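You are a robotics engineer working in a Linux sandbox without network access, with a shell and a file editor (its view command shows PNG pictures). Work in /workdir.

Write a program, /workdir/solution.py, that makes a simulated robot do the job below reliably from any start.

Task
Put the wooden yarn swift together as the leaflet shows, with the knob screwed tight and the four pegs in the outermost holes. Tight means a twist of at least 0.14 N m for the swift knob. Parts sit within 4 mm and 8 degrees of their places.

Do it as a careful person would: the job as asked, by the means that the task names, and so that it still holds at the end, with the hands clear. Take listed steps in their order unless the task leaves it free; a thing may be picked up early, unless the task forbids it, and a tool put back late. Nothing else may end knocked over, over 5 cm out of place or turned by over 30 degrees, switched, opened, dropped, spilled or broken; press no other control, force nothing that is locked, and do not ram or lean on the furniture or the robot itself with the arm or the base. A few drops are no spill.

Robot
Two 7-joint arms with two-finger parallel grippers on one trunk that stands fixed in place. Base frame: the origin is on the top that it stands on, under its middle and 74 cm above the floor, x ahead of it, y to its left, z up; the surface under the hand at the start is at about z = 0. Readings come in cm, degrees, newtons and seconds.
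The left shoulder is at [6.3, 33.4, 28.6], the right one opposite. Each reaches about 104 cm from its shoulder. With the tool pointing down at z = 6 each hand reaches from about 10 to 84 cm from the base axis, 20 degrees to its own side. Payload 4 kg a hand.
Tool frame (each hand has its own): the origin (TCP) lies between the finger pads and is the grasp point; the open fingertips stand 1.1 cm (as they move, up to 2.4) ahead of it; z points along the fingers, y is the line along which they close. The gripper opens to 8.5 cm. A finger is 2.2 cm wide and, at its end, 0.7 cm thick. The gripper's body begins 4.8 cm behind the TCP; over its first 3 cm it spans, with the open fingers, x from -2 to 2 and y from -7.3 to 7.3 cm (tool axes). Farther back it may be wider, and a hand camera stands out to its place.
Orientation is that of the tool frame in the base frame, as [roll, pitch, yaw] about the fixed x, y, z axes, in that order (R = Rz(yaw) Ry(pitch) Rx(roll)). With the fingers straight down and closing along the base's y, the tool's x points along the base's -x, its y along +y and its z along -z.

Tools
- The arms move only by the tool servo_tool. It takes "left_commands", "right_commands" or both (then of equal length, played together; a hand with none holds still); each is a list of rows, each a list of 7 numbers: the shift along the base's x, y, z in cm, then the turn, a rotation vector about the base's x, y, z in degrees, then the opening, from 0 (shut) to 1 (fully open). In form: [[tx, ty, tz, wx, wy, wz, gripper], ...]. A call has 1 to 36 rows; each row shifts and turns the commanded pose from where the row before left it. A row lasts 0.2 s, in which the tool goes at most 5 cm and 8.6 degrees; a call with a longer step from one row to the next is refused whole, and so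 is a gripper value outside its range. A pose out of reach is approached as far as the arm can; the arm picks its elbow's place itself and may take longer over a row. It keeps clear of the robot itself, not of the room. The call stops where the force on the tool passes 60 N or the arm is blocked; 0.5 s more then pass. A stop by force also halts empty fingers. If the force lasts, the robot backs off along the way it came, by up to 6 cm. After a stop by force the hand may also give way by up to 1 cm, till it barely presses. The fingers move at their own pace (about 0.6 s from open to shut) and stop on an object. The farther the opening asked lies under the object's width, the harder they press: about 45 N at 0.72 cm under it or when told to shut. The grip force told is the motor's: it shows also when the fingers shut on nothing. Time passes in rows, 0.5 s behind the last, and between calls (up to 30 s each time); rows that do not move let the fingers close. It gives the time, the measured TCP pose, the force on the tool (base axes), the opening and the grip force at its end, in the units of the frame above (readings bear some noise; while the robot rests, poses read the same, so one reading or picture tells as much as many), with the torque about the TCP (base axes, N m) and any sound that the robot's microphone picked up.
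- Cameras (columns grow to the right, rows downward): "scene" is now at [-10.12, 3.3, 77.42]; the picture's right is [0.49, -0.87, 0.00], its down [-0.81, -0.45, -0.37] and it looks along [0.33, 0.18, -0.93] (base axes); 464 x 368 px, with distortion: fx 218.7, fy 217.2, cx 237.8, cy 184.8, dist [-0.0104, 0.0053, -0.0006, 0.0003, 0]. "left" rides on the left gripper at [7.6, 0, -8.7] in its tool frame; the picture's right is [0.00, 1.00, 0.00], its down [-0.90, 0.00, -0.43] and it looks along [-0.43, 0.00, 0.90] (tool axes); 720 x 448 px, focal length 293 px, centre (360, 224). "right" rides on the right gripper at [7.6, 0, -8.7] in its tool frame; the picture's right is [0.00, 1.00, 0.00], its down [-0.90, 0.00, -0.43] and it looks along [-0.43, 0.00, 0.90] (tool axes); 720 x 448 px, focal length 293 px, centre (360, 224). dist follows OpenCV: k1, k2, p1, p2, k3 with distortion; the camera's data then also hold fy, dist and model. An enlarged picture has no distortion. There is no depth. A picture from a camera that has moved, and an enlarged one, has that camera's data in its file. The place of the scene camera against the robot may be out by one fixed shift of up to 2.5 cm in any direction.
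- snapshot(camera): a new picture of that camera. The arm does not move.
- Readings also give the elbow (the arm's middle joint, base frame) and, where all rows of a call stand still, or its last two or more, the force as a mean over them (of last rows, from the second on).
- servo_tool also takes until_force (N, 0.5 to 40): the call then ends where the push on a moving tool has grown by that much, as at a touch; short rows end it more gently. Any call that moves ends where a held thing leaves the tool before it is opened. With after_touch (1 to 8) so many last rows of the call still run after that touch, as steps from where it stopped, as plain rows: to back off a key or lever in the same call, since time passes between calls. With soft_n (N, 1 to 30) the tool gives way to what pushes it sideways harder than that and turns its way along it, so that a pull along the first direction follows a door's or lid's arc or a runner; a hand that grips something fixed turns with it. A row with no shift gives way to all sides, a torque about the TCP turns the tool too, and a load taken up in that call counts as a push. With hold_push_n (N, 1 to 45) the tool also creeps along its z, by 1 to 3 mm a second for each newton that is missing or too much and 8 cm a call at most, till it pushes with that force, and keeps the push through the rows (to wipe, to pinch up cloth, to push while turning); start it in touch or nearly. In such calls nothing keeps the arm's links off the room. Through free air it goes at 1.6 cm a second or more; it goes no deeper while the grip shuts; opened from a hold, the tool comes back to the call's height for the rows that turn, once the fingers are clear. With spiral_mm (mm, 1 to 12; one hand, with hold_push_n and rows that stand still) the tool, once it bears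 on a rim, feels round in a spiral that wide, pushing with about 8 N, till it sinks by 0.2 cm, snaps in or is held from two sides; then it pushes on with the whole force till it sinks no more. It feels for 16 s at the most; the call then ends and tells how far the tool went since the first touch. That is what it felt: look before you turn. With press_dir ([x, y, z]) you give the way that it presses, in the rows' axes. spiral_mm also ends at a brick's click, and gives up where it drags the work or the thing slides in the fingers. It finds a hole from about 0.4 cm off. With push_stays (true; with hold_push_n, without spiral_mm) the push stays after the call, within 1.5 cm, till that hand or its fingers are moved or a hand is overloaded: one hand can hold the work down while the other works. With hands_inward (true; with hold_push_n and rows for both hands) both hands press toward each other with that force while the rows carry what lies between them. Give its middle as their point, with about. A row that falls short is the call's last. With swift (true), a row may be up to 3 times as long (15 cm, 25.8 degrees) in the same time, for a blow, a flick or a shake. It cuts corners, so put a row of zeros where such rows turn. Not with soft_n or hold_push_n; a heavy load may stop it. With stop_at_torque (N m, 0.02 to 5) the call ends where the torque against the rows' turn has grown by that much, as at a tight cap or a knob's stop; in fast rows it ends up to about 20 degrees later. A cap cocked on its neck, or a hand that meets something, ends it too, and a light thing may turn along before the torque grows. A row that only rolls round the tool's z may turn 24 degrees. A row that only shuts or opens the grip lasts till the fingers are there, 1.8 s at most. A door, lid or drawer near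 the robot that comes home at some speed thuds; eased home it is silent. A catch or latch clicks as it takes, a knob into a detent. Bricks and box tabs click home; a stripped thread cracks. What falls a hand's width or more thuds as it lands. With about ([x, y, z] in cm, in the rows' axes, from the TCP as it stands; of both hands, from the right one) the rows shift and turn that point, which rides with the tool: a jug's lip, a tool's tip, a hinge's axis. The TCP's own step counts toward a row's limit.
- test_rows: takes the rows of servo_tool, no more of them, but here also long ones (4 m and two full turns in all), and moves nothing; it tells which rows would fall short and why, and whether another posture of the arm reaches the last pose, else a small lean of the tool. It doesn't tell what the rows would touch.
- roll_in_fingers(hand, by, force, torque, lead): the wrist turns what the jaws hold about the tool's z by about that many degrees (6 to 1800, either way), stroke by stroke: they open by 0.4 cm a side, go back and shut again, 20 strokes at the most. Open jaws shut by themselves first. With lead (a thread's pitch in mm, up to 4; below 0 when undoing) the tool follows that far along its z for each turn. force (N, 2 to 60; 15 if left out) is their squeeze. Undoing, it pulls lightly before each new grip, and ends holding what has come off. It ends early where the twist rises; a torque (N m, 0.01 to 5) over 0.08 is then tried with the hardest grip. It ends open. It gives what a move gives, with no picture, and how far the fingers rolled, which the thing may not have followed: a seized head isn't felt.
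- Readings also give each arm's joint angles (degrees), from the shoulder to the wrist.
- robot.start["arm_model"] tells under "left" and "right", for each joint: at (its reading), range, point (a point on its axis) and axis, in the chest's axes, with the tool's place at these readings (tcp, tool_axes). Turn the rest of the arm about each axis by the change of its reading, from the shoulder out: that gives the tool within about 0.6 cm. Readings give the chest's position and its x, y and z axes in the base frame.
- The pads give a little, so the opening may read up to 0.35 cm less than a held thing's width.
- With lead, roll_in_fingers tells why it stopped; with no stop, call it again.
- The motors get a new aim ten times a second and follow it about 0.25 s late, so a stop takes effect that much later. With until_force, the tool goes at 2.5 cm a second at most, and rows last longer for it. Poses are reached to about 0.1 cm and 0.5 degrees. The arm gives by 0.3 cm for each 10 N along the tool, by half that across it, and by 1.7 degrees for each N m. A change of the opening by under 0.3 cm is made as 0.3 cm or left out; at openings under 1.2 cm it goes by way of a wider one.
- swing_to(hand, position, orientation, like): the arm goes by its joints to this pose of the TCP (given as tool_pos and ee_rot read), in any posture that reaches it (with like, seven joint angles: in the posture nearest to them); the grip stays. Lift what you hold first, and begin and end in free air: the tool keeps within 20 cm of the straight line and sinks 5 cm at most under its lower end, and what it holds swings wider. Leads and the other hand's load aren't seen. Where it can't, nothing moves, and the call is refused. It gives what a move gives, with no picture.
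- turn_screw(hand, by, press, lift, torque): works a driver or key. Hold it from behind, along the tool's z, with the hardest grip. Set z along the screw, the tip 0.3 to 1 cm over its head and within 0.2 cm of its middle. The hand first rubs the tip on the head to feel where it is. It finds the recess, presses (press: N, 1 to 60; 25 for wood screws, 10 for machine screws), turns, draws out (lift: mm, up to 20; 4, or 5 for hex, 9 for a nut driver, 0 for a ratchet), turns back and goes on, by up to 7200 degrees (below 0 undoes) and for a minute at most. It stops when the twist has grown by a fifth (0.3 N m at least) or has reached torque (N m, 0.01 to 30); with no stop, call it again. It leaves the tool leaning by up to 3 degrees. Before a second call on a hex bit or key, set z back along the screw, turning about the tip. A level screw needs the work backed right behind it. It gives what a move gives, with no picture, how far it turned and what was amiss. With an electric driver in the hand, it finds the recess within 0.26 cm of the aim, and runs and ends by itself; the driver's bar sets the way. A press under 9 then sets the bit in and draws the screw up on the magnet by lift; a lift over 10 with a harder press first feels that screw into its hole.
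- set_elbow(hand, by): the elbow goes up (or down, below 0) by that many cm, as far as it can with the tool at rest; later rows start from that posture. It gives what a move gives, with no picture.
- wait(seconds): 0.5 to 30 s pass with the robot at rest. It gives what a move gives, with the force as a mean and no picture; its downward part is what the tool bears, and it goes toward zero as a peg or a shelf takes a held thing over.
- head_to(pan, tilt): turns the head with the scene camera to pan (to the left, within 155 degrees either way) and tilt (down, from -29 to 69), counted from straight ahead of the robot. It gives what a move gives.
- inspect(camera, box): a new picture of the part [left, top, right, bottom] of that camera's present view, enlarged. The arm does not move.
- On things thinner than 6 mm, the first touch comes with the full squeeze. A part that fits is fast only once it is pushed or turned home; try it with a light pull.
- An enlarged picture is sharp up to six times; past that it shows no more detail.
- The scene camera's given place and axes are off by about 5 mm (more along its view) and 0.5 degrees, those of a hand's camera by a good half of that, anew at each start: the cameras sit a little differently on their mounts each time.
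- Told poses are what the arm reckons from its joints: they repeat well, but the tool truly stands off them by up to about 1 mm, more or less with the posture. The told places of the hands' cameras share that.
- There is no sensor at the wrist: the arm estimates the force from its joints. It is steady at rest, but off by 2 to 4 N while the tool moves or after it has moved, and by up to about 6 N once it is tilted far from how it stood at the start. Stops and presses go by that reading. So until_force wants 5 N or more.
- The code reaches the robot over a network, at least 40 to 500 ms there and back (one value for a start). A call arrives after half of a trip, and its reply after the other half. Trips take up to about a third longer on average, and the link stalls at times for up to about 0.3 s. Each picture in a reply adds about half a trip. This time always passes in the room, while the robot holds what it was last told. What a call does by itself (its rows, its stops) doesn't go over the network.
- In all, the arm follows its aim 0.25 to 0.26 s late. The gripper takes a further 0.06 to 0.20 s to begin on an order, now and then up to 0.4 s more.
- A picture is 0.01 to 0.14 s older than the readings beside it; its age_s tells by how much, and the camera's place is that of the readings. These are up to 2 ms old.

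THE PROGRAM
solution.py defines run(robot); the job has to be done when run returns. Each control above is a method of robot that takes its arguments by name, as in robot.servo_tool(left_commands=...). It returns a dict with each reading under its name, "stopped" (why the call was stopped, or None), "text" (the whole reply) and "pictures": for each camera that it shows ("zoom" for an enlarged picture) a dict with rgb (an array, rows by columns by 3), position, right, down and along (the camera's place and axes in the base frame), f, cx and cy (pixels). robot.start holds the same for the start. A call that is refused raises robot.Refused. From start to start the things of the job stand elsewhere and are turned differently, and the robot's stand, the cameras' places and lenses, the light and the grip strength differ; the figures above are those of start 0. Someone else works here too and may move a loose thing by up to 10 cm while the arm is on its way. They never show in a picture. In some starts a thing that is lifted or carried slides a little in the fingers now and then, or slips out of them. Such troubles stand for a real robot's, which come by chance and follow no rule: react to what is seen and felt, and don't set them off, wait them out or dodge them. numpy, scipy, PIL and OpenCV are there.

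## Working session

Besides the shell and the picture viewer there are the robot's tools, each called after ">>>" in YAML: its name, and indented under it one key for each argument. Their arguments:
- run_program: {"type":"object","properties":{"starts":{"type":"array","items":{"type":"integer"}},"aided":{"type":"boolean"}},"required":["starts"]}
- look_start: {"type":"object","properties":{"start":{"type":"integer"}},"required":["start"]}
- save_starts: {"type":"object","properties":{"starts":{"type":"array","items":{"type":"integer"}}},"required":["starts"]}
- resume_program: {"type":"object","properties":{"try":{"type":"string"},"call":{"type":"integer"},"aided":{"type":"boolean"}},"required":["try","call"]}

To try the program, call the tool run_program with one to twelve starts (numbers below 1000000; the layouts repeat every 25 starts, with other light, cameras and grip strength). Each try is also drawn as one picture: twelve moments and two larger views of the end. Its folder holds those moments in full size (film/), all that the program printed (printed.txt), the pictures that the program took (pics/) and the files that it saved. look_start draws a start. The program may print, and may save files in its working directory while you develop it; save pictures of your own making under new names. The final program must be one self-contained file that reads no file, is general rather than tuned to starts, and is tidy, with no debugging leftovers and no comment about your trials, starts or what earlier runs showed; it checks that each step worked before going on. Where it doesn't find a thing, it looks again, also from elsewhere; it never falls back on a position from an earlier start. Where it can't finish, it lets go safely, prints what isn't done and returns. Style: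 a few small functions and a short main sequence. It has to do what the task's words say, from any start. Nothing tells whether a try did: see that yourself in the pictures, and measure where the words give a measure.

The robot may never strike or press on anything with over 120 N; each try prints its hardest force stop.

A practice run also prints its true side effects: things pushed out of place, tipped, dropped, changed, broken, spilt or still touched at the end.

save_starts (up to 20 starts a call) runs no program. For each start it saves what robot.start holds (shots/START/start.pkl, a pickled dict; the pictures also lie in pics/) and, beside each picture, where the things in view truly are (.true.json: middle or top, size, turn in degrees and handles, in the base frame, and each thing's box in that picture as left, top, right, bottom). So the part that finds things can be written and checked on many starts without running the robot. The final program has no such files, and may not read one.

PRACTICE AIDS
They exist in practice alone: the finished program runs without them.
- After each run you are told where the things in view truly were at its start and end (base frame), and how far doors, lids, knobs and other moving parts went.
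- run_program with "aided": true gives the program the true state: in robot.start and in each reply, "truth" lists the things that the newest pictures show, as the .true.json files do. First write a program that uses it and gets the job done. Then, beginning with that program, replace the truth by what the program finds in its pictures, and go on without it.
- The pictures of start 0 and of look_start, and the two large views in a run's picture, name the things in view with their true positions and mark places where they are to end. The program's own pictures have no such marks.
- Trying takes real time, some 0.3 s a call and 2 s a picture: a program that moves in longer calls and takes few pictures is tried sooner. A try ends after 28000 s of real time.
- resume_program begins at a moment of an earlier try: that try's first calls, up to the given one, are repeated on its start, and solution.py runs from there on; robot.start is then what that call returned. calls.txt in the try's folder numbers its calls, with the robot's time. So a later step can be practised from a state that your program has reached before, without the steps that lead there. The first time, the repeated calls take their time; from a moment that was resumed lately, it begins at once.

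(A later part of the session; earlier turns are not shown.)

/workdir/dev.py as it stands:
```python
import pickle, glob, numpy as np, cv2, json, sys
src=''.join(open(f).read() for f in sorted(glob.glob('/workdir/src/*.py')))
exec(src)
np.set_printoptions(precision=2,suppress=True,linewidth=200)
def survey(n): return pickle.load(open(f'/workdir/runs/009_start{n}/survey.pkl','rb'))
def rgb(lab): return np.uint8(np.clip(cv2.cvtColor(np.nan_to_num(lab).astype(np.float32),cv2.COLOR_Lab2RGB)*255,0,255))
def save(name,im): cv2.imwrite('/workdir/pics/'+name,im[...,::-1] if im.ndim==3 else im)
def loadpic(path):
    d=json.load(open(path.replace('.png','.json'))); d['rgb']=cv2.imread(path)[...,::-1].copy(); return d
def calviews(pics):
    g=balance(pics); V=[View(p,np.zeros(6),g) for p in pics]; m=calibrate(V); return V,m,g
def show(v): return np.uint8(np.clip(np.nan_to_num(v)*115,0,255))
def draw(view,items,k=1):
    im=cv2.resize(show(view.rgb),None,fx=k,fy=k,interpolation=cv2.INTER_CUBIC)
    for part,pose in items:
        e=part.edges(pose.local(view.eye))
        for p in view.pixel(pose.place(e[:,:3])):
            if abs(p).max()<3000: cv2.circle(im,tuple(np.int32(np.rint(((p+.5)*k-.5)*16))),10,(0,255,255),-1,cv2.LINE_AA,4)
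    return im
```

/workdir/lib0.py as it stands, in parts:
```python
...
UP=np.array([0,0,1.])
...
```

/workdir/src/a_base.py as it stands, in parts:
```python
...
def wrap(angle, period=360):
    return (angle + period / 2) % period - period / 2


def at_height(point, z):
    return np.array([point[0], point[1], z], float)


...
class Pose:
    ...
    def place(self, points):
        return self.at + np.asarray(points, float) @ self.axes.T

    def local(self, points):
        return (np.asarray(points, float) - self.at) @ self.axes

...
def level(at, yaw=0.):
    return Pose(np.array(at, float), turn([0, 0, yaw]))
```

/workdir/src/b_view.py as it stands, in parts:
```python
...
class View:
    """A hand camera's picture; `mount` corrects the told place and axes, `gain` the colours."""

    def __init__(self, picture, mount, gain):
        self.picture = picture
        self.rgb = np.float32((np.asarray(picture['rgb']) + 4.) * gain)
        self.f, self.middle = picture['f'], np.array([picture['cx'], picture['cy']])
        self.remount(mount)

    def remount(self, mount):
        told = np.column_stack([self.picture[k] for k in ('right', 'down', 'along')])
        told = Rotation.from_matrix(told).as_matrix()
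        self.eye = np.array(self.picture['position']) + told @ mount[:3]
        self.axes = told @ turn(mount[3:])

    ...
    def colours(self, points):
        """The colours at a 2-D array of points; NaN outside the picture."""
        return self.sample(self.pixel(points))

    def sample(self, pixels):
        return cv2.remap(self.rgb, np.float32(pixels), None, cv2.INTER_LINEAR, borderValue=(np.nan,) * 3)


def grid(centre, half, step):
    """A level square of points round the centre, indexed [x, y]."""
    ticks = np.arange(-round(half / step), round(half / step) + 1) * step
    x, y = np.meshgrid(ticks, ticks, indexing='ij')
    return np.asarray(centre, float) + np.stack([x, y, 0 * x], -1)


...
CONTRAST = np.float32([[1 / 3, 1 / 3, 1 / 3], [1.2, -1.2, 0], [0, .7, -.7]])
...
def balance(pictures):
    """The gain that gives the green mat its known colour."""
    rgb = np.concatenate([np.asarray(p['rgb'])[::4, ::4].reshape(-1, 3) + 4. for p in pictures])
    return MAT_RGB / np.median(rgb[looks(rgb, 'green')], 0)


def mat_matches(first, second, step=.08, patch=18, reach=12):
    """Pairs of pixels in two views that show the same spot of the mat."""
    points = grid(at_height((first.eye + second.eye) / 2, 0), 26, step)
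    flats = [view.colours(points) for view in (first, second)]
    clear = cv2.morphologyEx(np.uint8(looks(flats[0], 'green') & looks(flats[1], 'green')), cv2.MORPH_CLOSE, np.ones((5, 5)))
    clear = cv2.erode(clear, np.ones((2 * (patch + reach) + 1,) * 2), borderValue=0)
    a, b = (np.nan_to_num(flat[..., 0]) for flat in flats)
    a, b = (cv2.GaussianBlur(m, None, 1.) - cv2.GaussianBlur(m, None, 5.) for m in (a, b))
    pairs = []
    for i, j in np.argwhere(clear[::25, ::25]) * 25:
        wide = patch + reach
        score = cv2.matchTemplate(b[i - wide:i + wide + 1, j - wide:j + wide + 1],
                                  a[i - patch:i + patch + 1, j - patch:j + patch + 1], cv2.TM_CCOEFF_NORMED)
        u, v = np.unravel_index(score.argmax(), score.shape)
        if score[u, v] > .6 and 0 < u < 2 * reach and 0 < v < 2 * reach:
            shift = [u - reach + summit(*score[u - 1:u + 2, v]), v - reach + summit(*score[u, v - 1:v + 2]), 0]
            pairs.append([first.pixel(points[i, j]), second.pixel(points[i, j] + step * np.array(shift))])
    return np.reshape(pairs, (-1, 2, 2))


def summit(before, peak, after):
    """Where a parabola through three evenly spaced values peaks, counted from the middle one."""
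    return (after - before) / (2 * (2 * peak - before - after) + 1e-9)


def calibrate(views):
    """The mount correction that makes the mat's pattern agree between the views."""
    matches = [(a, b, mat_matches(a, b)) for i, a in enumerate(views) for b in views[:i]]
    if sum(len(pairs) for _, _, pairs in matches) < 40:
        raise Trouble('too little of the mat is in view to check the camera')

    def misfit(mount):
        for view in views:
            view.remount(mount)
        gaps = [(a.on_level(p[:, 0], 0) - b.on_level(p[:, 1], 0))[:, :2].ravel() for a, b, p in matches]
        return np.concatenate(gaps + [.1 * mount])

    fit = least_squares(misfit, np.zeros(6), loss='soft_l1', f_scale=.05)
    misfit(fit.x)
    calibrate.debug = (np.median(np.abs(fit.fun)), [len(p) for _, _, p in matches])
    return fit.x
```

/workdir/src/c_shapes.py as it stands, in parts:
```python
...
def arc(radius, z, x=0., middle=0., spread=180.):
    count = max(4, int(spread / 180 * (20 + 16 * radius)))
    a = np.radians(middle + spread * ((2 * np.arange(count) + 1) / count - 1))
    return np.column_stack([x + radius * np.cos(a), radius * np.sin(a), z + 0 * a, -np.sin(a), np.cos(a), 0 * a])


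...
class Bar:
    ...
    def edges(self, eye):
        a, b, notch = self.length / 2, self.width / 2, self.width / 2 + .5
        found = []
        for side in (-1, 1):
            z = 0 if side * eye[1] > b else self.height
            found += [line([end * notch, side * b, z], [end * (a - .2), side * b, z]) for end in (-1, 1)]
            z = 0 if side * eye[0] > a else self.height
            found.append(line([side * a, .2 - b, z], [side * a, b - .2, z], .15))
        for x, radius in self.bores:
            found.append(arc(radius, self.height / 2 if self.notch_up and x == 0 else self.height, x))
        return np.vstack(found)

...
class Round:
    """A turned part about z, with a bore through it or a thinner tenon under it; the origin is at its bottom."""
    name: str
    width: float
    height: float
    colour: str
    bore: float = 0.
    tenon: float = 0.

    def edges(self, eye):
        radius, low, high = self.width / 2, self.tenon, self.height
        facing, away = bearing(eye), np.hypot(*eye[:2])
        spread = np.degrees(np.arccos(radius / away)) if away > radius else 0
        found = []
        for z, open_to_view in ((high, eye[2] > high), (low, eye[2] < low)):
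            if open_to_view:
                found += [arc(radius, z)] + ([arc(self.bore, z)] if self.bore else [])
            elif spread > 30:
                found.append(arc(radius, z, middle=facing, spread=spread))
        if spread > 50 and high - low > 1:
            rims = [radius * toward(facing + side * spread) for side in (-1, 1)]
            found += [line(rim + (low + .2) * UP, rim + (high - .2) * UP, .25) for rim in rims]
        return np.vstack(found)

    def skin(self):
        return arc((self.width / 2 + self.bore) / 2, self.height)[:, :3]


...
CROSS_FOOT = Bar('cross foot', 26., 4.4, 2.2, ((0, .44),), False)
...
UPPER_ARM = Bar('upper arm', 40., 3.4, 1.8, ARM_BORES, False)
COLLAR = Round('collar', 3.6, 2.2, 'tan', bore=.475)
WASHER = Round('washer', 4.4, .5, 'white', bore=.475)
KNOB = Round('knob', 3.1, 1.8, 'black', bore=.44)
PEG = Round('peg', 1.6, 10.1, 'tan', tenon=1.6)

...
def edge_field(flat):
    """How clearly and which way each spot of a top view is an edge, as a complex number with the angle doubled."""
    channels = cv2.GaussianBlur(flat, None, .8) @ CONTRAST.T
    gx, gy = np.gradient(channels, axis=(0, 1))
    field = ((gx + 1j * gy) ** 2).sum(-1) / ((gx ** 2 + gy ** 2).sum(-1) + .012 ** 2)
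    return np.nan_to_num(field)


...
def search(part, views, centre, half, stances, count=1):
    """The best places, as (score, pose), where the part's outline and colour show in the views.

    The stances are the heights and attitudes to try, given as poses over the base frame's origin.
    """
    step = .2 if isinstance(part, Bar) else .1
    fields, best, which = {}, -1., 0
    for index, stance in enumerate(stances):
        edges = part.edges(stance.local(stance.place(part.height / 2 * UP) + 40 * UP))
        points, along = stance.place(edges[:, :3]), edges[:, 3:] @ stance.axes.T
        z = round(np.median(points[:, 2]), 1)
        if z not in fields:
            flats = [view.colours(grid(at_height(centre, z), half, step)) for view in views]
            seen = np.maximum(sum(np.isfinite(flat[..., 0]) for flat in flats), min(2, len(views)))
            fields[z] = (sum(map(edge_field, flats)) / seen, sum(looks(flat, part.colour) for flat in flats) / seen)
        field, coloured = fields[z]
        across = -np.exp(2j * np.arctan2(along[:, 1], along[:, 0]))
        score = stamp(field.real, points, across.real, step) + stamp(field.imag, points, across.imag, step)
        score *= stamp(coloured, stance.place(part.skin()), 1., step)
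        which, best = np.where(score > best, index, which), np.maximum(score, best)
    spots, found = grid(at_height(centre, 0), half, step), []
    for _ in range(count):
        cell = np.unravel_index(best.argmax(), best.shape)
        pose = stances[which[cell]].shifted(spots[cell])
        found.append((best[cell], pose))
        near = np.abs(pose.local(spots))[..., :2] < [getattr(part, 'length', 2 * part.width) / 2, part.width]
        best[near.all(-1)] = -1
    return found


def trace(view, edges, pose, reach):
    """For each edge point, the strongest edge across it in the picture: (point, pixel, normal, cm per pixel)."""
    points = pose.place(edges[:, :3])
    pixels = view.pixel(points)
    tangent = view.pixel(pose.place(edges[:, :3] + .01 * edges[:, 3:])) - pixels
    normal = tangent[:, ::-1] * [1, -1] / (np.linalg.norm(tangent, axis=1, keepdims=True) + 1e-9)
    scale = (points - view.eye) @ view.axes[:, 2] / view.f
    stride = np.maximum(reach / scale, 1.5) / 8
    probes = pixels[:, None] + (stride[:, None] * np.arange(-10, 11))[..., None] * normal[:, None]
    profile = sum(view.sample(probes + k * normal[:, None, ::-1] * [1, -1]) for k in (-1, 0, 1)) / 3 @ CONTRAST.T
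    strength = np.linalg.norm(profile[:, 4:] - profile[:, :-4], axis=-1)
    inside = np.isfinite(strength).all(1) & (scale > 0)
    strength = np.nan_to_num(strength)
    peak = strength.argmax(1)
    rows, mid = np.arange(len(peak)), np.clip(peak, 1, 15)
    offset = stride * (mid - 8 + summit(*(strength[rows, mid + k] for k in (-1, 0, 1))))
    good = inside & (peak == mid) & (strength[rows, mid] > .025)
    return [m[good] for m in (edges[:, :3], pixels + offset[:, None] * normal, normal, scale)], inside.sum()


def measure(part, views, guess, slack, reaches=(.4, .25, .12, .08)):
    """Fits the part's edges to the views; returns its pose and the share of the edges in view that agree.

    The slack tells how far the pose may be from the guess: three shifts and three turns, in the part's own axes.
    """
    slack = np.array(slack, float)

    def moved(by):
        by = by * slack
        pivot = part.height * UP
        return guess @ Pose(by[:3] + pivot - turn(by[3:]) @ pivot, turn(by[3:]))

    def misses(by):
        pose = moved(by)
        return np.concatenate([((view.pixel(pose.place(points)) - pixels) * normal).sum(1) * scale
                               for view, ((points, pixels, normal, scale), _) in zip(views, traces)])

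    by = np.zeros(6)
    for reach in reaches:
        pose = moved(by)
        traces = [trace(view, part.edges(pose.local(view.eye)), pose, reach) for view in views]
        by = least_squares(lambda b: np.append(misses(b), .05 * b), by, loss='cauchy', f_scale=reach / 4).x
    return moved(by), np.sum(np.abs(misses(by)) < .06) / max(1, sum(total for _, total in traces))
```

View /workdir/pics/m.png

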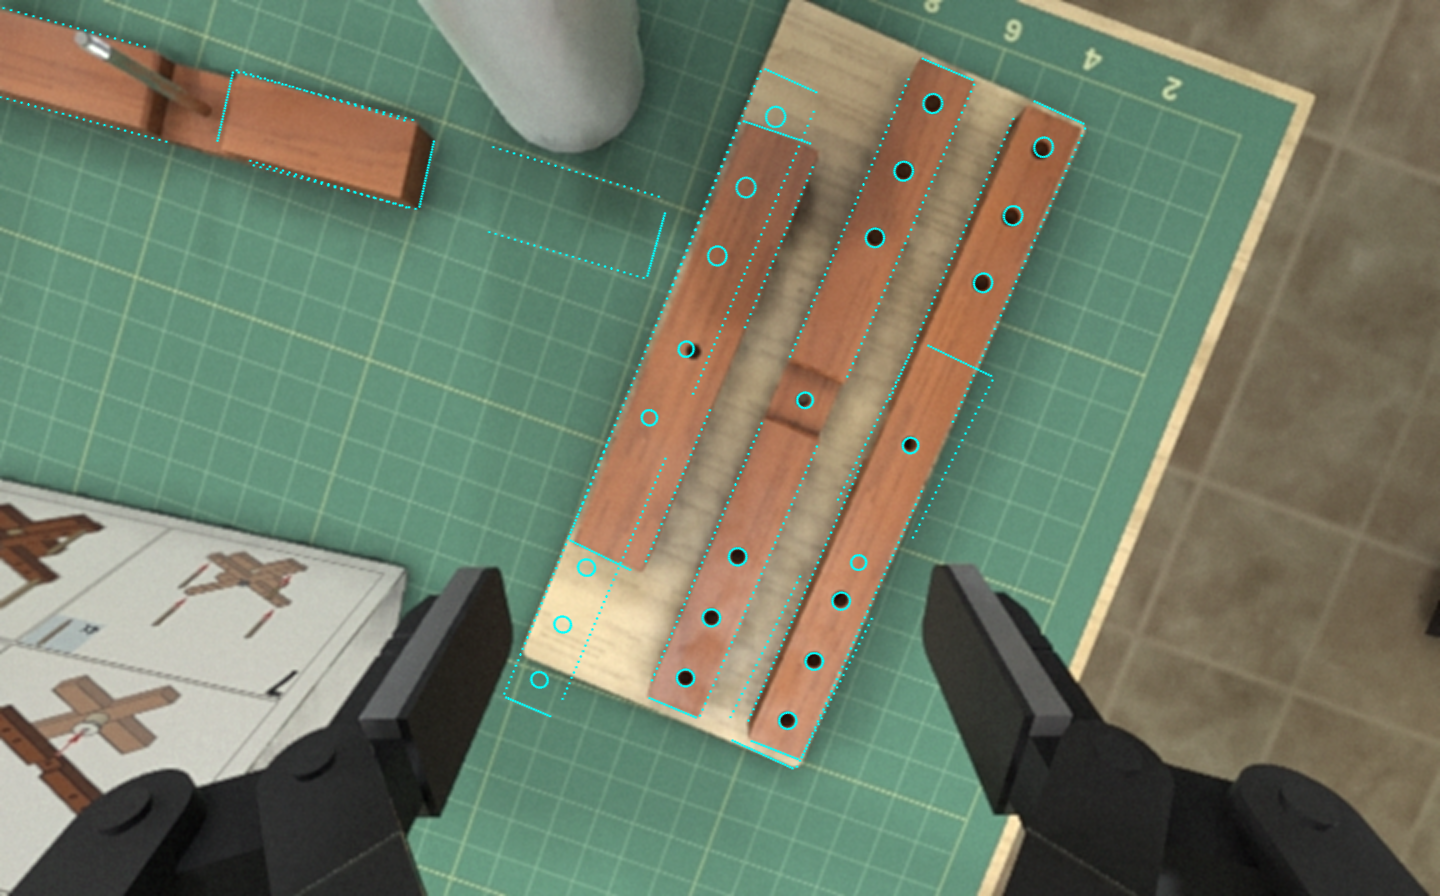

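```bash
cd /workdir; python3 - <<'EOF'
s=open('/workdir/src/b_view.py').read()
s=s.replace('''`mount` corrects the told place and axes, `gain` the colours."""

    def __init__(self, picture, mount, gain):
        self.picture = picture
        self.rgb = np.float32((np.asarray(picture['rgb']) + 4.) * gain)
''','''`mount` corrects the told place and axes, `cast` the colours."""

    def __init__(self, picture, mount, cast):
        self.picture = picture
        self.tint = np.float32(tint(picture) - cast)
''').replace("cv2.remap(self.rgb,","cv2.remap(self.tint,")
a=s.index('MAT_RGB'); b=s.index('def mat_matches')
s=s[:a]+'''def tint(picture):
    """Each pixel's lightness, redness and yellowness, as logarithms."""
    r, g, b = np.moveaxis(np.asarray(picture['rgb'], np.float32) + 8, -1, 0)
    return np.log(np.dstack([(r + g + b) / 3, r / g, g / b]))


def colour_cast(pictures):
    """What to take off the tints so that the green mat gets its known colour."""
    tints = np.concatenate([tint(p)[::4, ::4].reshape(-1, 3) for p in pictures])
    return np.median(tints[looks(tints, 'green')], 0) - [0, -.35, .17]


def looks(tints, colour):
    light, red, yellow = np.moveaxis(tints, -1, 0)
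    grey = (np.abs(red) < .16) & (yellow < .12)
    return {'green': red < -.12,
            'red': red > .28,
            'tan': (red > -.08) & (red < .28) & (yellow > .12) & (yellow < .55) & (light > -.5),
            'white': grey & (light > .02),
            'black': grey & (light < -.1)}[colour]


'''+s[b:]
open('/workdir/src/b_view.py','w').write(s)
s=open('/workdir/src/c_shapes.py').read()
s=s.replace("cv2.GaussianBlur(flat, None, .8) @ CONTRAST.T","cv2.GaussianBlur(flat, None, .8)")
s=s.replace("def trace(view, edges, pose, reach):","def trace(part, view, pose, reach):")
s=s.replace("""    points = pose.place(edges[:, :3])
    pixels = view""","""    edges = part.edges(pose.local(view.eye))
    points = pose.place(edges[:, :3])
    pixels = view""")
s=s.replace(" for k in (-1, 0, 1)) / 3 @ CONTRAST.T\n"," for k in (-1, 0, 1)) / 3\n    profile *= (.4, 2., 1.) if part.colour == 'red' else (1., 1., .7)\n")
s=s.replace("summit(*(strength[rows, mid + k] for k in (-1, 0, 1))))","np.clip(summit(*(strength[rows, mid + k] for k in (-1, 0, 1))), -1, 1))")
a=s.index("    by = np.zeros(6)\n    for reach")
s=s[:a]+'''    by = np.zeros(6)
    for reach in reaches:
        traces = [trace(part, view, moved(by), reach) for view in views]
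        miss = misses(by)
        slope = np.column_stack([(misses(by + .01 * e) - miss) / .01 for e in np.eye(6)])
        change = np.zeros(6)
        for _ in range(8):
            weighted = slope.T / (1 + (4 * (miss + slope @ change) / reach) ** 2) / .15 ** 2
            change = -np.linalg.solve(weighted @ slope + np.eye(6), weighted @ miss + by)
        by = by + change
    return moved(by), np.sum(np.abs(misses(by)) < .06) / max(1, sum(total for _, total in traces))

'''
s=s.replace("+ 1e-9)\n\n\ndef calibrate","+ 1e-6)\n\n\ndef calibrate")
open('/workdir/src/c_shapes.py','w').write(s)
s=open('/workdir/dev.py').read()
s=s.replace("g=balance(pics)","g=colour_cast(pics)").replace("def show(v): return np.uint8(np.clip(np.nan_to_num(v)*115,0,255))","""def show(t):
    t=np.nan_to_num(t); g=np.ones(t.shape[:2]); c=np.dstack([np.exp(t[...,1]),g,np.exp(-t[...,2])]); c*=(np.exp(t[...,0])/c.mean(-1))[...,None]
    return np.uint8(np.clip(c*115-8,0,255))""").replace("show(view.rgb)","show(view.tint)")
s+='''
def err(p,ts):
    t=min(ts,key=lambda t:np.linalg.norm(p.at[:2]-t['centre'][:2])); return np.array([*(p.at[:2]-t['centre'][:2]),p.at[2]-t['foot_top_z'][0]]), round(wrap(p.yaw-t['yaw'],180),1)
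'''
open('/workdir/dev.py','w').write(s)
EOF
sed -i 's/(2 \* (2 \* peak - before - after) + 1e-9)/np.maximum(2 * (2 * peak - before - after), 1e-6)/' src/b_view.py
cat > t3.py <<'EOF'
from dev import *
import time
for n in (25,27,28,29,30,31,32):
    d=survey(n); T=d['truth0']
    V,m,g=calviews([d['left',i][0] for i in range(4)]); items=[]; o=[]
    for part,name,c,h,vs,z,k in ((CROSS_FOOT,'cross foot',[20,50],28,[V[0]],.8,1),(UPPER_ARM,'swift arm',[20,50],28,[V[0]],.8,2)):
        for sc,p in search(part,vs,c,h,[level([0,0,z],a) for a in range(-20,20,2)],k):
            q,share=measure(part,vs,p,[1,1,.5,.1,.1,3]); items.append((part,q))
            o.append('%.2f %.2f %s'%(sc,share,err(q,T[name])[0]))
    print(n,' | '.join(o))
    V,m,g=calviews([d['right',i][0] for i in range(4)]); Z=[View(d['rack',i][0],m,g) for i in range(3)]; items=[]
    t0=time.time()
    for vs in ([V[0],V[2]],[Z[1]]):
      for part,name,z,k in ((COLLAR,'wooden collar',2.1,2),(WASHER,'nylon washer',2.9,2),(KNOB,'swift knob',2.1,2),(PEG,'yarn peg',.5,5)):
        o=[]; F=search(part,vs,[16,-15],18,[level([0,0,z])],k)
        for sc,p in F[:-1]:
            q,share=measure(part,vs,p,[.5,.5,.5,1,1,.01],(.2,.12,.08)); items.append((part,q))
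            o.append('%.2f %.2f %s'%(sc,share,err(q,T[name])[0]))
        print('   ',part.name,' | '.join(o),'next %.2f'%F[-1][0])
    if n==28: save('m.png',draw(Z[1],items[7:],2))
EOF
python3 t3.py 2>&1 | head -70
```

```text
<string>:273: RuntimeWarning: invalid value encountered in divide
25 0.90 0.69 [0.03 0.02 0.02] | 0.87 0.47 [0.11 0.15 0.15] | 0.77 0.51 [0.11 0.02 0.11]
    collar 0.87 0.56 [-0.09 -0.02 -0.01] next 0.24
    washer 0.98 0.58 [-0.01  0.11  0.02] next 0.08
    knob 0.94 0.59 [-0.1   0.08 -0.08] next 0.10
    peg 0.59 0.68 [-0.06  0.02  0.09] | 0.51 0.70 [-0.11  0.06  0.09] | 0.47 0.62 [-0.1  -0.1   0.01] | 0.45 0.72 [-0.08  0.04 -0.03] next 0.41
    collar 0.93 0.80 [-0.15 -0.02 -0.14] next 0.38
    washer 0.99 0.78 [-0.09  0.05 -0.1 ] next 0.21
    knob 0.94 0.69 [-0.12  0.04 -0.03] next 0.05
    peg 0.58 0.64 [-0.08 -0.01 -0.16] | 0.56 0.34 [ 0.06  0.03 -0.02] | 0.55 0.23 [0.73 1.2  0.01] | 0.49 0.29 [-0.35 -2.81  0.  ] next 0.47
27 0.91 0.75 [ 0.03  0.07 -0.1 ] | 0.91 0.80 [ 0.09  0.03 -0.02] | 0.84 0.87 [ 0.02  0.05 -0.03]
    collar 0.92 0.65 [ 0.05  0.04 -0.07] next 0.21
    washer 0.98 0.65 [-0.01 -0.01 -0.06] next 0.08
    knob 0.93 0.57 [-0.03  0.03 -0.1 ] next 0.10
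    peg 0.62 0.76 [ 0.01 -0.06 -0.19] | 0.52 0.63 [ 0.02 -0.    0.12] | 0.49 0.41 [0.07 0.02 0.06] | 0.42 0.46 [0.03 0.03 0.02] next 0.35
    collar 0.94 0.82 [ 0.05  0.08 -0.1 ] next 0.34
    washer 0.99 0.75 [ 0.    0.   -0.06] next 0.21
    knob 0.94 0.70 [ 0.01  0.05 -0.02] next 0.02
    peg 0.66 0.39 [0.1  0.04 0.  ] | 0.54 0.65 [-0.   -0.03 -0.1 ] | 0.53 0.23 [-1.11  0.57 -0.  ] | 0.51 0.29 [-0.83 -1.08 -0.05] next 0.50
28 0.65 0.85 [ 0.1   0.05 -0.08] | 0.67 0.79 [ 0.07  0.03 -0.05] | 0.60 0.80 [ 0.09  0.02 -0.04]
    collar 0.84 0.71 [-0.04  0.06 -0.09] next 0.24
    washer 0.98 0.69 [ 0.    0.07 -0.06] next 0.07
    knob 0.93 0.66 [ 0.01  0.06 -0.07] next 0.09
    peg 0.59 0.67 [-0.04  0.06  0.15] | 0.57 0.71 [-0.05  0.07 -0.18] | 0.45 0.63 [-0.07  0.07  0.1 ] | 0.43 0.43 [ 0.12  0.16 -0.02] next 0.38
    collar 0.85 0.82 [-0.1   0.08 -0.2 ] next 0.31
    washer 0.98 0.91 [-0.01  0.05 -0.07] next 0.25
    knob 0.93 0.72 [-0.02  0.06 -0.06] next 0.25
    peg 0.65 0.87 [-0.05  0.1  -0.05] | 0.61 0.27 [ 1.6  -0.34 -0.01] | 0.58 0.23 [ 0.99 -0.72 -0.02] | 0.58 0.49 [-1.24 -1.55 -0.02] next 0.52
29 0.91 0.70 [ 0.02 -0.02 -0.12] | 0.81 0.46 [ 0.02  0.2  -0.01] | 0.67 0.51 [ 0.15  0.07 -0.14]
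    collar 0.94 0.59 [-0.09  0.02 -0.14] next 0.20
    washer 0.98 0.61 [-0.03 -0.01 -0.05] next 0.12
    knob 0.95 0.53 [-0.09 -0.03 -0.33] next 0.10
    peg 0.70 0.69 [-0.03 -0.03 -0.22] | 0.65 0.63 [-0.06 -0.11 -0.27] | 0.52 0.50 [-0.08 -0.02  0.27] | 0.42 0.22 [ 0.03 -0.   -0.13] next 0.35
    collar 0.94 0.77 [-0.05  0.05 -0.14] next 0.28
    washer 0.99 0.65 [ 0.04  0.01 -0.02] next 0.24
    knob 0.96 0.62 [-0.    0.   -0.09] next 0.04
    peg 0.71 0.26 [-1.39 -0.05 -0.01] | 0.64 0.70 [-0.    0.13  0.  ] | 0.60 0.60 [0.13 0.04 0.05] | 0.59 0.61 [-0.45 -0.25 -0.01] next 0.58
30 0.90 0.66 [-0.03 -0.1  -0.1 ] | 0.89 0.49 [-0.02  0.06 -0.02] | 0.74 0.59 [-0.03 -0.11 -0.02]
    collar 0.75 0.72 [-0.2   0.11 -0.11] next 0.25
    washer 0.98 0.69 [-0.14  0.01 -0.08] next 0.08
    knob 0.91 0.68 [-0.17  0.03 -0.1 ] next 0.09
    peg 0.55 0.70 [-0.08  0.   -0.3 ] | 0.54 0.52 [-0.11  0.27 -0.04] | 0.40 0.25 [-1.83 -1.53 -0.02] | 0.39 0.66 [-0.1  -0.   -0.12] next 0.39
    collar 0.79 0.79 [-0.2   0.18 -0.17] next 0.32
    washer 0.98 0.90 [-0.16  0.07 -0.15] next 0.23
    knob 0.91 0.67 [-0.14  0.1  -0.05] next 0.05
    peg 0.65 0.43 [-1.   -2.27 -0.04] | 0.62 0.86 [-0.07  0.09 -0.04] | 0.60 0.75 [-0.06  0.05  0.  ] | 0.58 0.77 [-0.12  0.05 -0.03] next 0.57
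31 0.93 0.73 [-0.12  0.07 -0.15] | 0.88 0.50 [-0.09  0.1  -0.08] | 0.76 0.57 [-0.14  0.03  0.06]
    collar 0.93 0.67 [ 0.04  0.12 -0.18] next 0.22
    washer 0.98 0.66 [-0.02  0.05 -0.16] next 0.11
    knob 0.93 0.60 [-0.03  0.09 -0.2 ] next 0.07
    peg 0.64 0.73 [ 0.04  0.03 -0.27] | 0.46 0.67 [ 0.06  0.14 -0.24] | 0.45 0.60 [-0.01  0.14 -0.04] | 0.44 0.42 [-0.21 -0.08 -0.06] next 0.41
    collar 0.95 0.82 [ 0.01  0.14 -0.16] next 0.33
    washer 0.99 0.78 [-0.07  0.06 -0.18] next 0.24
    knob 0.92 0.71 [-0.02  0.09 -0.06] next 0.04
    peg 0.59 0.25 [0.82 1.24 0.01] | 0.57 0.41 [-1.05 -0.76 -0.02] | 0.54 0.34 [-0.84  1.11 -0.03] | 0.46 0.59 [-0.03  0.12  0.07] next 0.43
32 0.92 0.64 [-0.01 -0.13 -0.13] | 0.80 0.49 [-0.06  0.05 -0.06] | 0.76 0.41 [ 0.08 -0.    0.15]
    collar 0.84 0.66 [ 0.07  0.04 -0.07] next 0.27
    washer 0.98 0.64 [0.16 0.13 0.02] next 0.15
    knob 0.95 0.66 [ 0.11  0.1  -0.07] next 0.11
    peg 0.56 0.75 [0.06 0.03 0.1 ] | 0.45 0.67 [ 0.13  0.12 -0.06] | 0.43 0.63 [ 0.04  0.05 -0.13] | 0.40 0.53 [0.15 0.27 0.02] next 0.35
    collar 0.93 0.85 [ 0.03  0.07 -0.12] next 0.32
    washer 0.99 0.82 [ 0.07  0.1  -0.12] next 0.21
    knob 0.91 0.73 [ 0.11  0.11 -0.03] next 0.05
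    peg 0.60 0.68 [0.03 0.09 0.05] | 0.53 0.14 [ 1.3   0.8  -0.01] | 0.51 0.23 [-0.26 -1.25 -0.  ] | 0.50 0.29 [ 0.45  0.2  -0.01] next 0.49
```

View /workdir/pics/m.png

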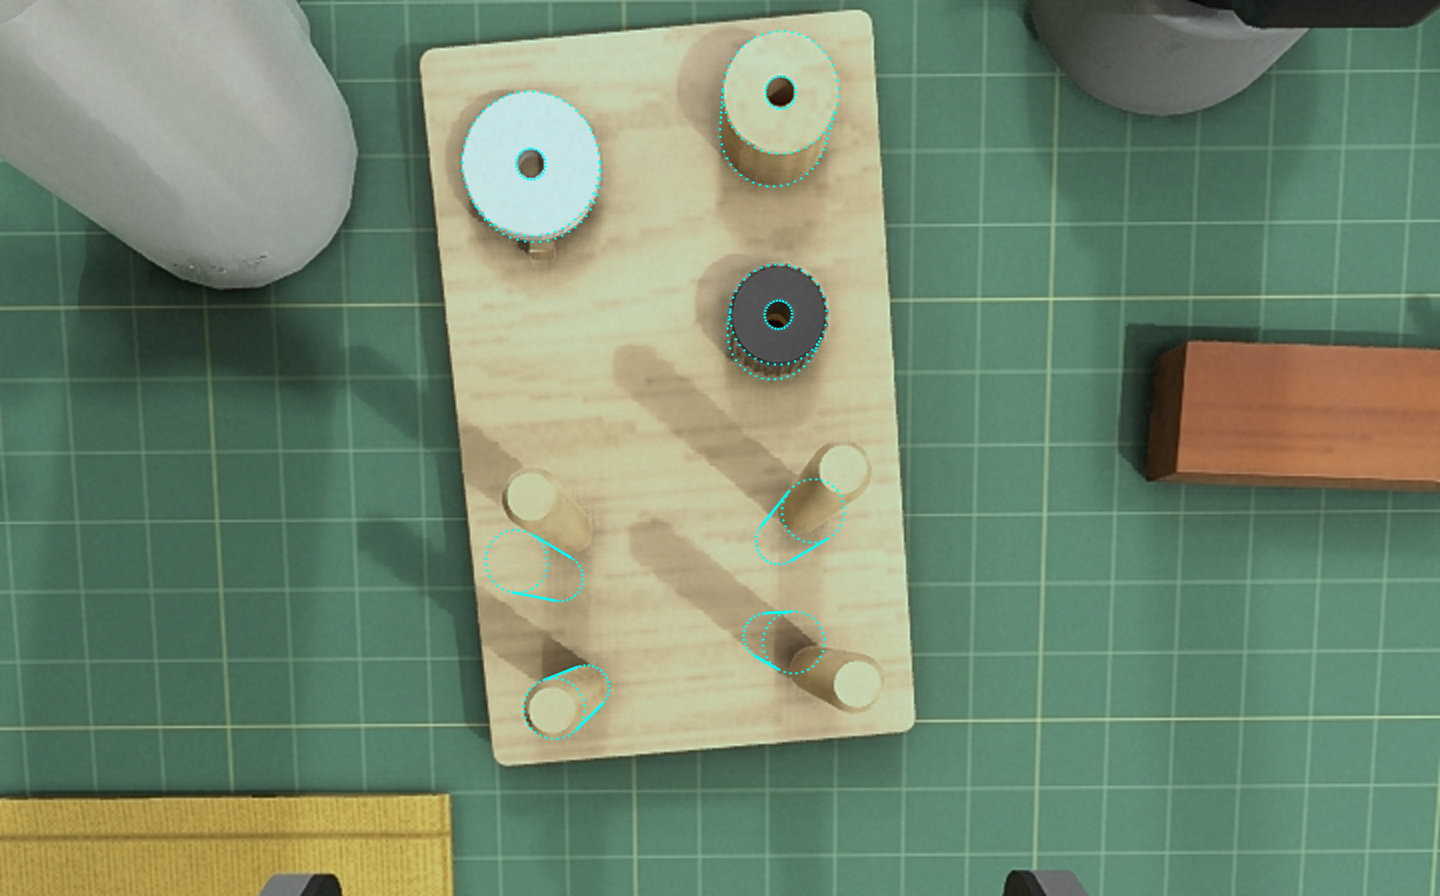

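```bash
cd /workdir; python3 - <<'EOF'
s=open('/workdir/src/c_shapes.py').read()
s=s.replace("""    tenon: float = 0.

    def edges(self, eye):
        radius, low, high = self.width / 2, self.tenon, self.height
""","""    tenon: float = 0.
    chamfer: float = 0.

    def edges(self, eye):
        radius, low, high = self.width / 2, self.tenon, self.height - self.chamfer
""")
s=s.replace("""        found = []
        for z, open_to_view in ((high, eye[2] > high), (low, eye[2] < low)):
            if open_to_view:
                found += [arc(radius, z)] + ([arc(self.bore, z)] if self.bore else [])
            elif spread > 30:
                found.append(arc(radius, z, middle=facing, spread=spread))
""","""        found = []
        if self.chamfer and eye[2] > high:
            found += [arc(radius - self.chamfer, self.height), arc(radius, high, middle=facing + 180, spread=60)]
        for z, open_to_view in ((high, eye[2] > high), (low, eye[2] < low)):
            if open_to_view and not self.chamfer:
                found += [arc(radius, z)] + ([arc(self.bore, z)] if self.bore else [])
            elif spread > 30 and not open_to_view:
                found.append(arc(radius, z, middle=facing, spread=spread))
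""")
s=s.replace("PEG = Round('peg', 1.6, 10.1, 'tan', tenon=1.6)","PEG = Round('peg', 1.6, 10.1, 'tan', tenon=1.6, chamfer=.18)")
open('/workdir/src/c_shapes.py','w').write(s)
EOF
cat > t4.py <<'EOF'
from dev import *
# radial profile of a peg top and its neighbourhood
ims=[]
for n in (25,28,30,32):
    d=survey(n); T=d['truth0']
    V,m,g=calviews([d['right',i][0] for i in range(4)]); Z=[View(d['rack',i][0],m,g) for i in range(3)]
    row=[show(v.colours(grid(at_height(T['yarn peg'][k]['centre'],10.6),1.6,.02))) for v,k in ((V[3],0),(V[3],1),(Z[1],0),(Z[1],3),(Z[0],1),(Z[2],2))]
    for r in row:
        for rad in (.6,.8): cv2.circle(r,(80,80),int(rad/.02),(255,0,0),1)
    ims.append(np.hstack(row))
save('m.png',cv2.resize(np.vstack(ims),None,fx=1.3,fy=1.3))
EOF
python3 t4.py
```

```text
(no output)
```

View /workdir/pics/m.png

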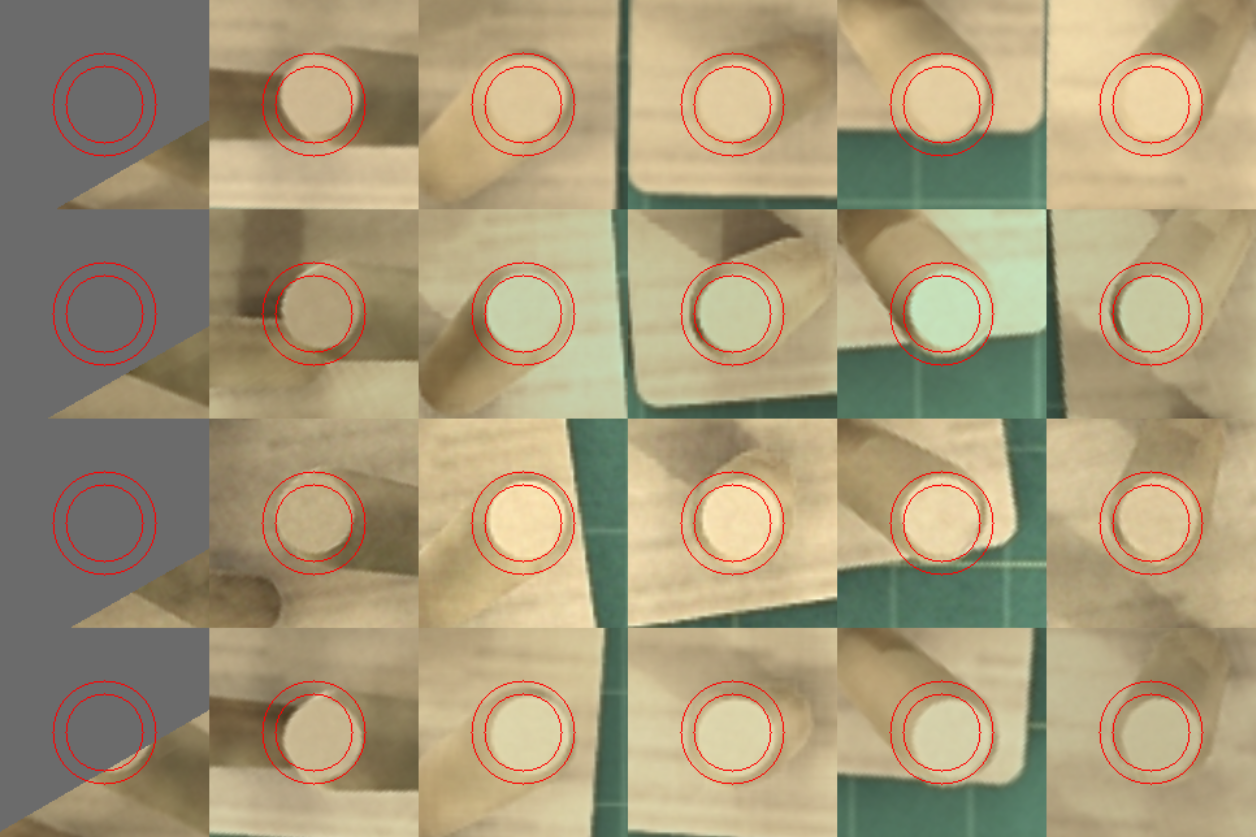

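```bash
cd /workdir; python3 - <<'EOF'
s=open('/workdir/src/c_shapes.py').read()
s=s.replace("chamfer=.18","chamfer=.2")
s=s.replace("""        edges = part.edges(stance.local(stance.place(part.height / 2 * UP) + 40 * UP))
""","""        edges = part.edges(stance.local(stance.place(part.height / 2 * UP) + 40 * UP))
""")
s=s.replace("found += [arc(radius - self.chamfer, self.height), arc(radius, high, middle=facing + 180, spread=60)]",
"found.append(arc(radius - self.chamfer, self.height))")
open('/workdir/src/c_shapes.py','w').write(s)
s=open('/workdir/src/b_view.py').read()
s=s.replace("tints[looks(tints, 'green')]","tints[tints[:, 1] < -.1]").replace("'green': red < -.12","'green': red < -.18")
s=s.replace("(red > -.08) & (red < .28) & (yellow > .12) & (yellow < .55) & (light > -.5)","(red > -.15) & (red < .28) & (yellow > .1) & (yellow < .55) & (light > -.6)")
s=s.replace("(np.abs(red) < .16) & (yellow < .12)","(np.abs(red) < .2) & (yellow < .12)").replace("grey & (light > .02)","grey & (light > -.15)").replace("grey & (light < -.1)","grey & (light < 0)")
open('/workdir/src/b_view.py','w').write(s)
EOF
cat > t3.py <<'EOF'
from dev import *
import time
for n in (25,27,28,29,30,31,32):
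    d=survey(n); T=d['truth0']
    V,m,g=calviews([d['right',i][0] for i in range(4)]); Z=[View(d['rack',i][0],m,g) for i in range(3)]; items=[]
    for vs in ([V[0],V[2]],[Z[1]],[Z[0],Z[1]]):
      for part,name,z,k in ((PEG,'yarn peg',.5,5),):
        o=[]; F=search(part,vs,[16,-15],18,[level([0,0,z])],k)
        for sc,p in F[:-1]:
            q,share=measure(part,vs,p,[.5,.5,.3,.5,.5,.01],(.2,.12,.08)); items.append((part,q))
            o.append('%.2f %.2f %s'%(sc,share,err(q,T[name])[0]))
        print(n,' | '.join(o),'next %.2f'%F[-1][0])
EOF
python3 t3.py 2>&1 | head -70
```

```text
<string>:276: RuntimeWarning: invalid value encountered in divide
25 0.90 0.83 [-0.05  0.01 -0.01] | 0.80 0.86 [-0.11  0.05  0.06] | 0.77 0.77 [-0.08 -0.02 -0.08] | 0.74 0.83 [-0.08  0.04  0.02] next 0.46
25 0.88 0.81 [-0.08  0.06 -0.02] | 0.83 0.86 [-0.13  0.06  0.01] | 0.82 0.85 [-0.14  0.06  0.01] | 0.78 0.70 [-0.07  0.06  0.01] next 0.48
25 0.88 0.85 [-0.07  0.06 -0.11] | 0.86 0.85 [-0.13  0.07 -0.05] | 0.83 0.86 [-0.14  0.07 -0.03] | 0.78 0.77 [-0.09  0.04 -0.11] next 0.41
27 0.95 0.86 [-0.01  0.01  0.03] | 0.89 0.76 [0.06 0.02 0.05] | 0.87 0.85 [-0.    0.01  0.07] | 0.84 0.57 [0.04 0.01 0.09] next 0.43
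27 0.92 0.83 [0.09 0.   0.02] | 0.90 0.73 [ 0.01 -0.02 -0.  ] | 0.88 0.87 [0.11 0.03 0.02] | 0.83 0.64 [ 0.04 -0.   -0.  ] next 0.52
27 0.91 0.81 [ 0.12  0.1  -0.18] | 0.91 0.75 [ 0.05  0.05 -0.07] | 0.87 0.72 [0.04 0.07 0.  ] | 0.85 0.77 [ 0.01 -0.02 -0.07] next 0.39
28 0.90 0.87 [-0.04  0.07  0.01] | 0.88 0.86 [-0.05  0.1   0.05] | 0.80 0.86 [-0.07  0.07  0.01] | 0.74 0.72 [-0.07  0.05  0.05] next 0.42
28 0.91 0.97 [-0.05  0.09  0.05] | 0.85 0.67 [-0.02  0.04 -0.01] | 0.84 0.98 [-0.07  0.07 -0.01] | 0.80 0.80 [-0.05  0.05 -0.03] next 0.69
28 0.88 0.90 [-0.07  0.13  0.05] | 0.82 0.81 [-0.02  0.05 -0.03] | 0.82 0.93 [-0.05  0.12 -0.1 ] | 0.80 0.93 [-0.07  0.08 -0.08] next 0.42
29 0.93 0.73 [-0.04  0.   -0.01] | 0.90 0.67 [-0.07 -0.04 -0.08] | 0.88 0.64 [-0.08 -0.02 -0.06] | 0.81 0.41 [-0.09 -0.01 -0.08] next 0.45
29 0.91 0.67 [-0.01  0.01 -0.01] | 0.91 0.75 [-0.05  0.03  0.02] | 0.88 0.80 [-0.04  0.06 -0.04] | 0.87 0.74 [-0.03  0.06  0.  ] next 0.65
29 0.91 0.73 [-0.04  0.06 -0.06] | 0.90 0.69 [-0.04  0.03 -0.05] | 0.88 0.74 [-0.06  0.06 -0.1 ] | 0.83 0.67 [-0.04  0.   -0.06] next 0.39
30 0.93 0.83 [-0.09  0.03 -0.03] | 0.88 0.78 [-0.16  0.03 -0.04] | 0.84 0.86 [-0.15 -0.02 -0.03] | 0.78 0.76 [-0.1  -0.   -0.04] next 0.44
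30 0.89 0.95 [-0.08  0.1  -0.  ] | 0.88 0.75 [-0.11  0.13 -0.01] | 0.87 0.90 [-0.06  0.05  0.01] | 0.85 0.92 [-0.12  0.05 -0.02] next 0.82
30 0.91 0.89 [-0.05  0.06 -0.05] | 0.87 0.78 [-0.13  0.11 -0.03] | 0.86 0.84 [-0.07  0.06 -0.05] | 0.85 0.88 [-0.11  0.01  0.06] next 0.36
31 0.94 0.82 [ 0.03  0.07 -0.04] | 0.85 0.84 [ 0.05  0.13 -0.05] | 0.76 0.74 [-0.01  0.13 -0.04] | 0.75 0.69 [ 0.01  0.07 -0.05] next 0.35
31 0.92 0.70 [-0.01  0.14 -0.01] | 0.91 0.71 [ 0.02  0.12 -0.03] | 0.90 0.84 [ 0.02  0.07 -0.01] | 0.88 0.78 [-0.01  0.09  0.  ] next 0.51
31 0.93 0.78 [-0.02  0.15 -0.08] | 0.92 0.82 [ 0.02  0.08 -0.06] | 0.88 0.75 [ 0.03  0.11 -0.07] | 0.88 0.79 [-0.02  0.11 -0.05] next 0.37
32 0.90 0.94 [0.07 0.01 0.01] | 0.86 0.83 [0.13 0.12 0.03] | 0.79 0.70 [0.11 0.12 0.04] | 0.73 0.79 [0.04 0.09 0.05] next 0.38
32 0.90 0.92 [0.03 0.09 0.03] | 0.88 0.86 [ 0.12  0.15 -0.02] | 0.87 0.83 [ 0.09  0.13 -0.01] | 0.86 0.74 [ 0.08  0.05 -0.  ] next 0.58
32 0.90 0.82 [ 0.11  0.16 -0.09] | 0.89 0.85 [ 0.01  0.11 -0.03] | 0.83 0.77 [ 0.06  0.06 -0.04] | 0.80 0.63 [ 0.08  0.12 -0.06] next 0.37
```

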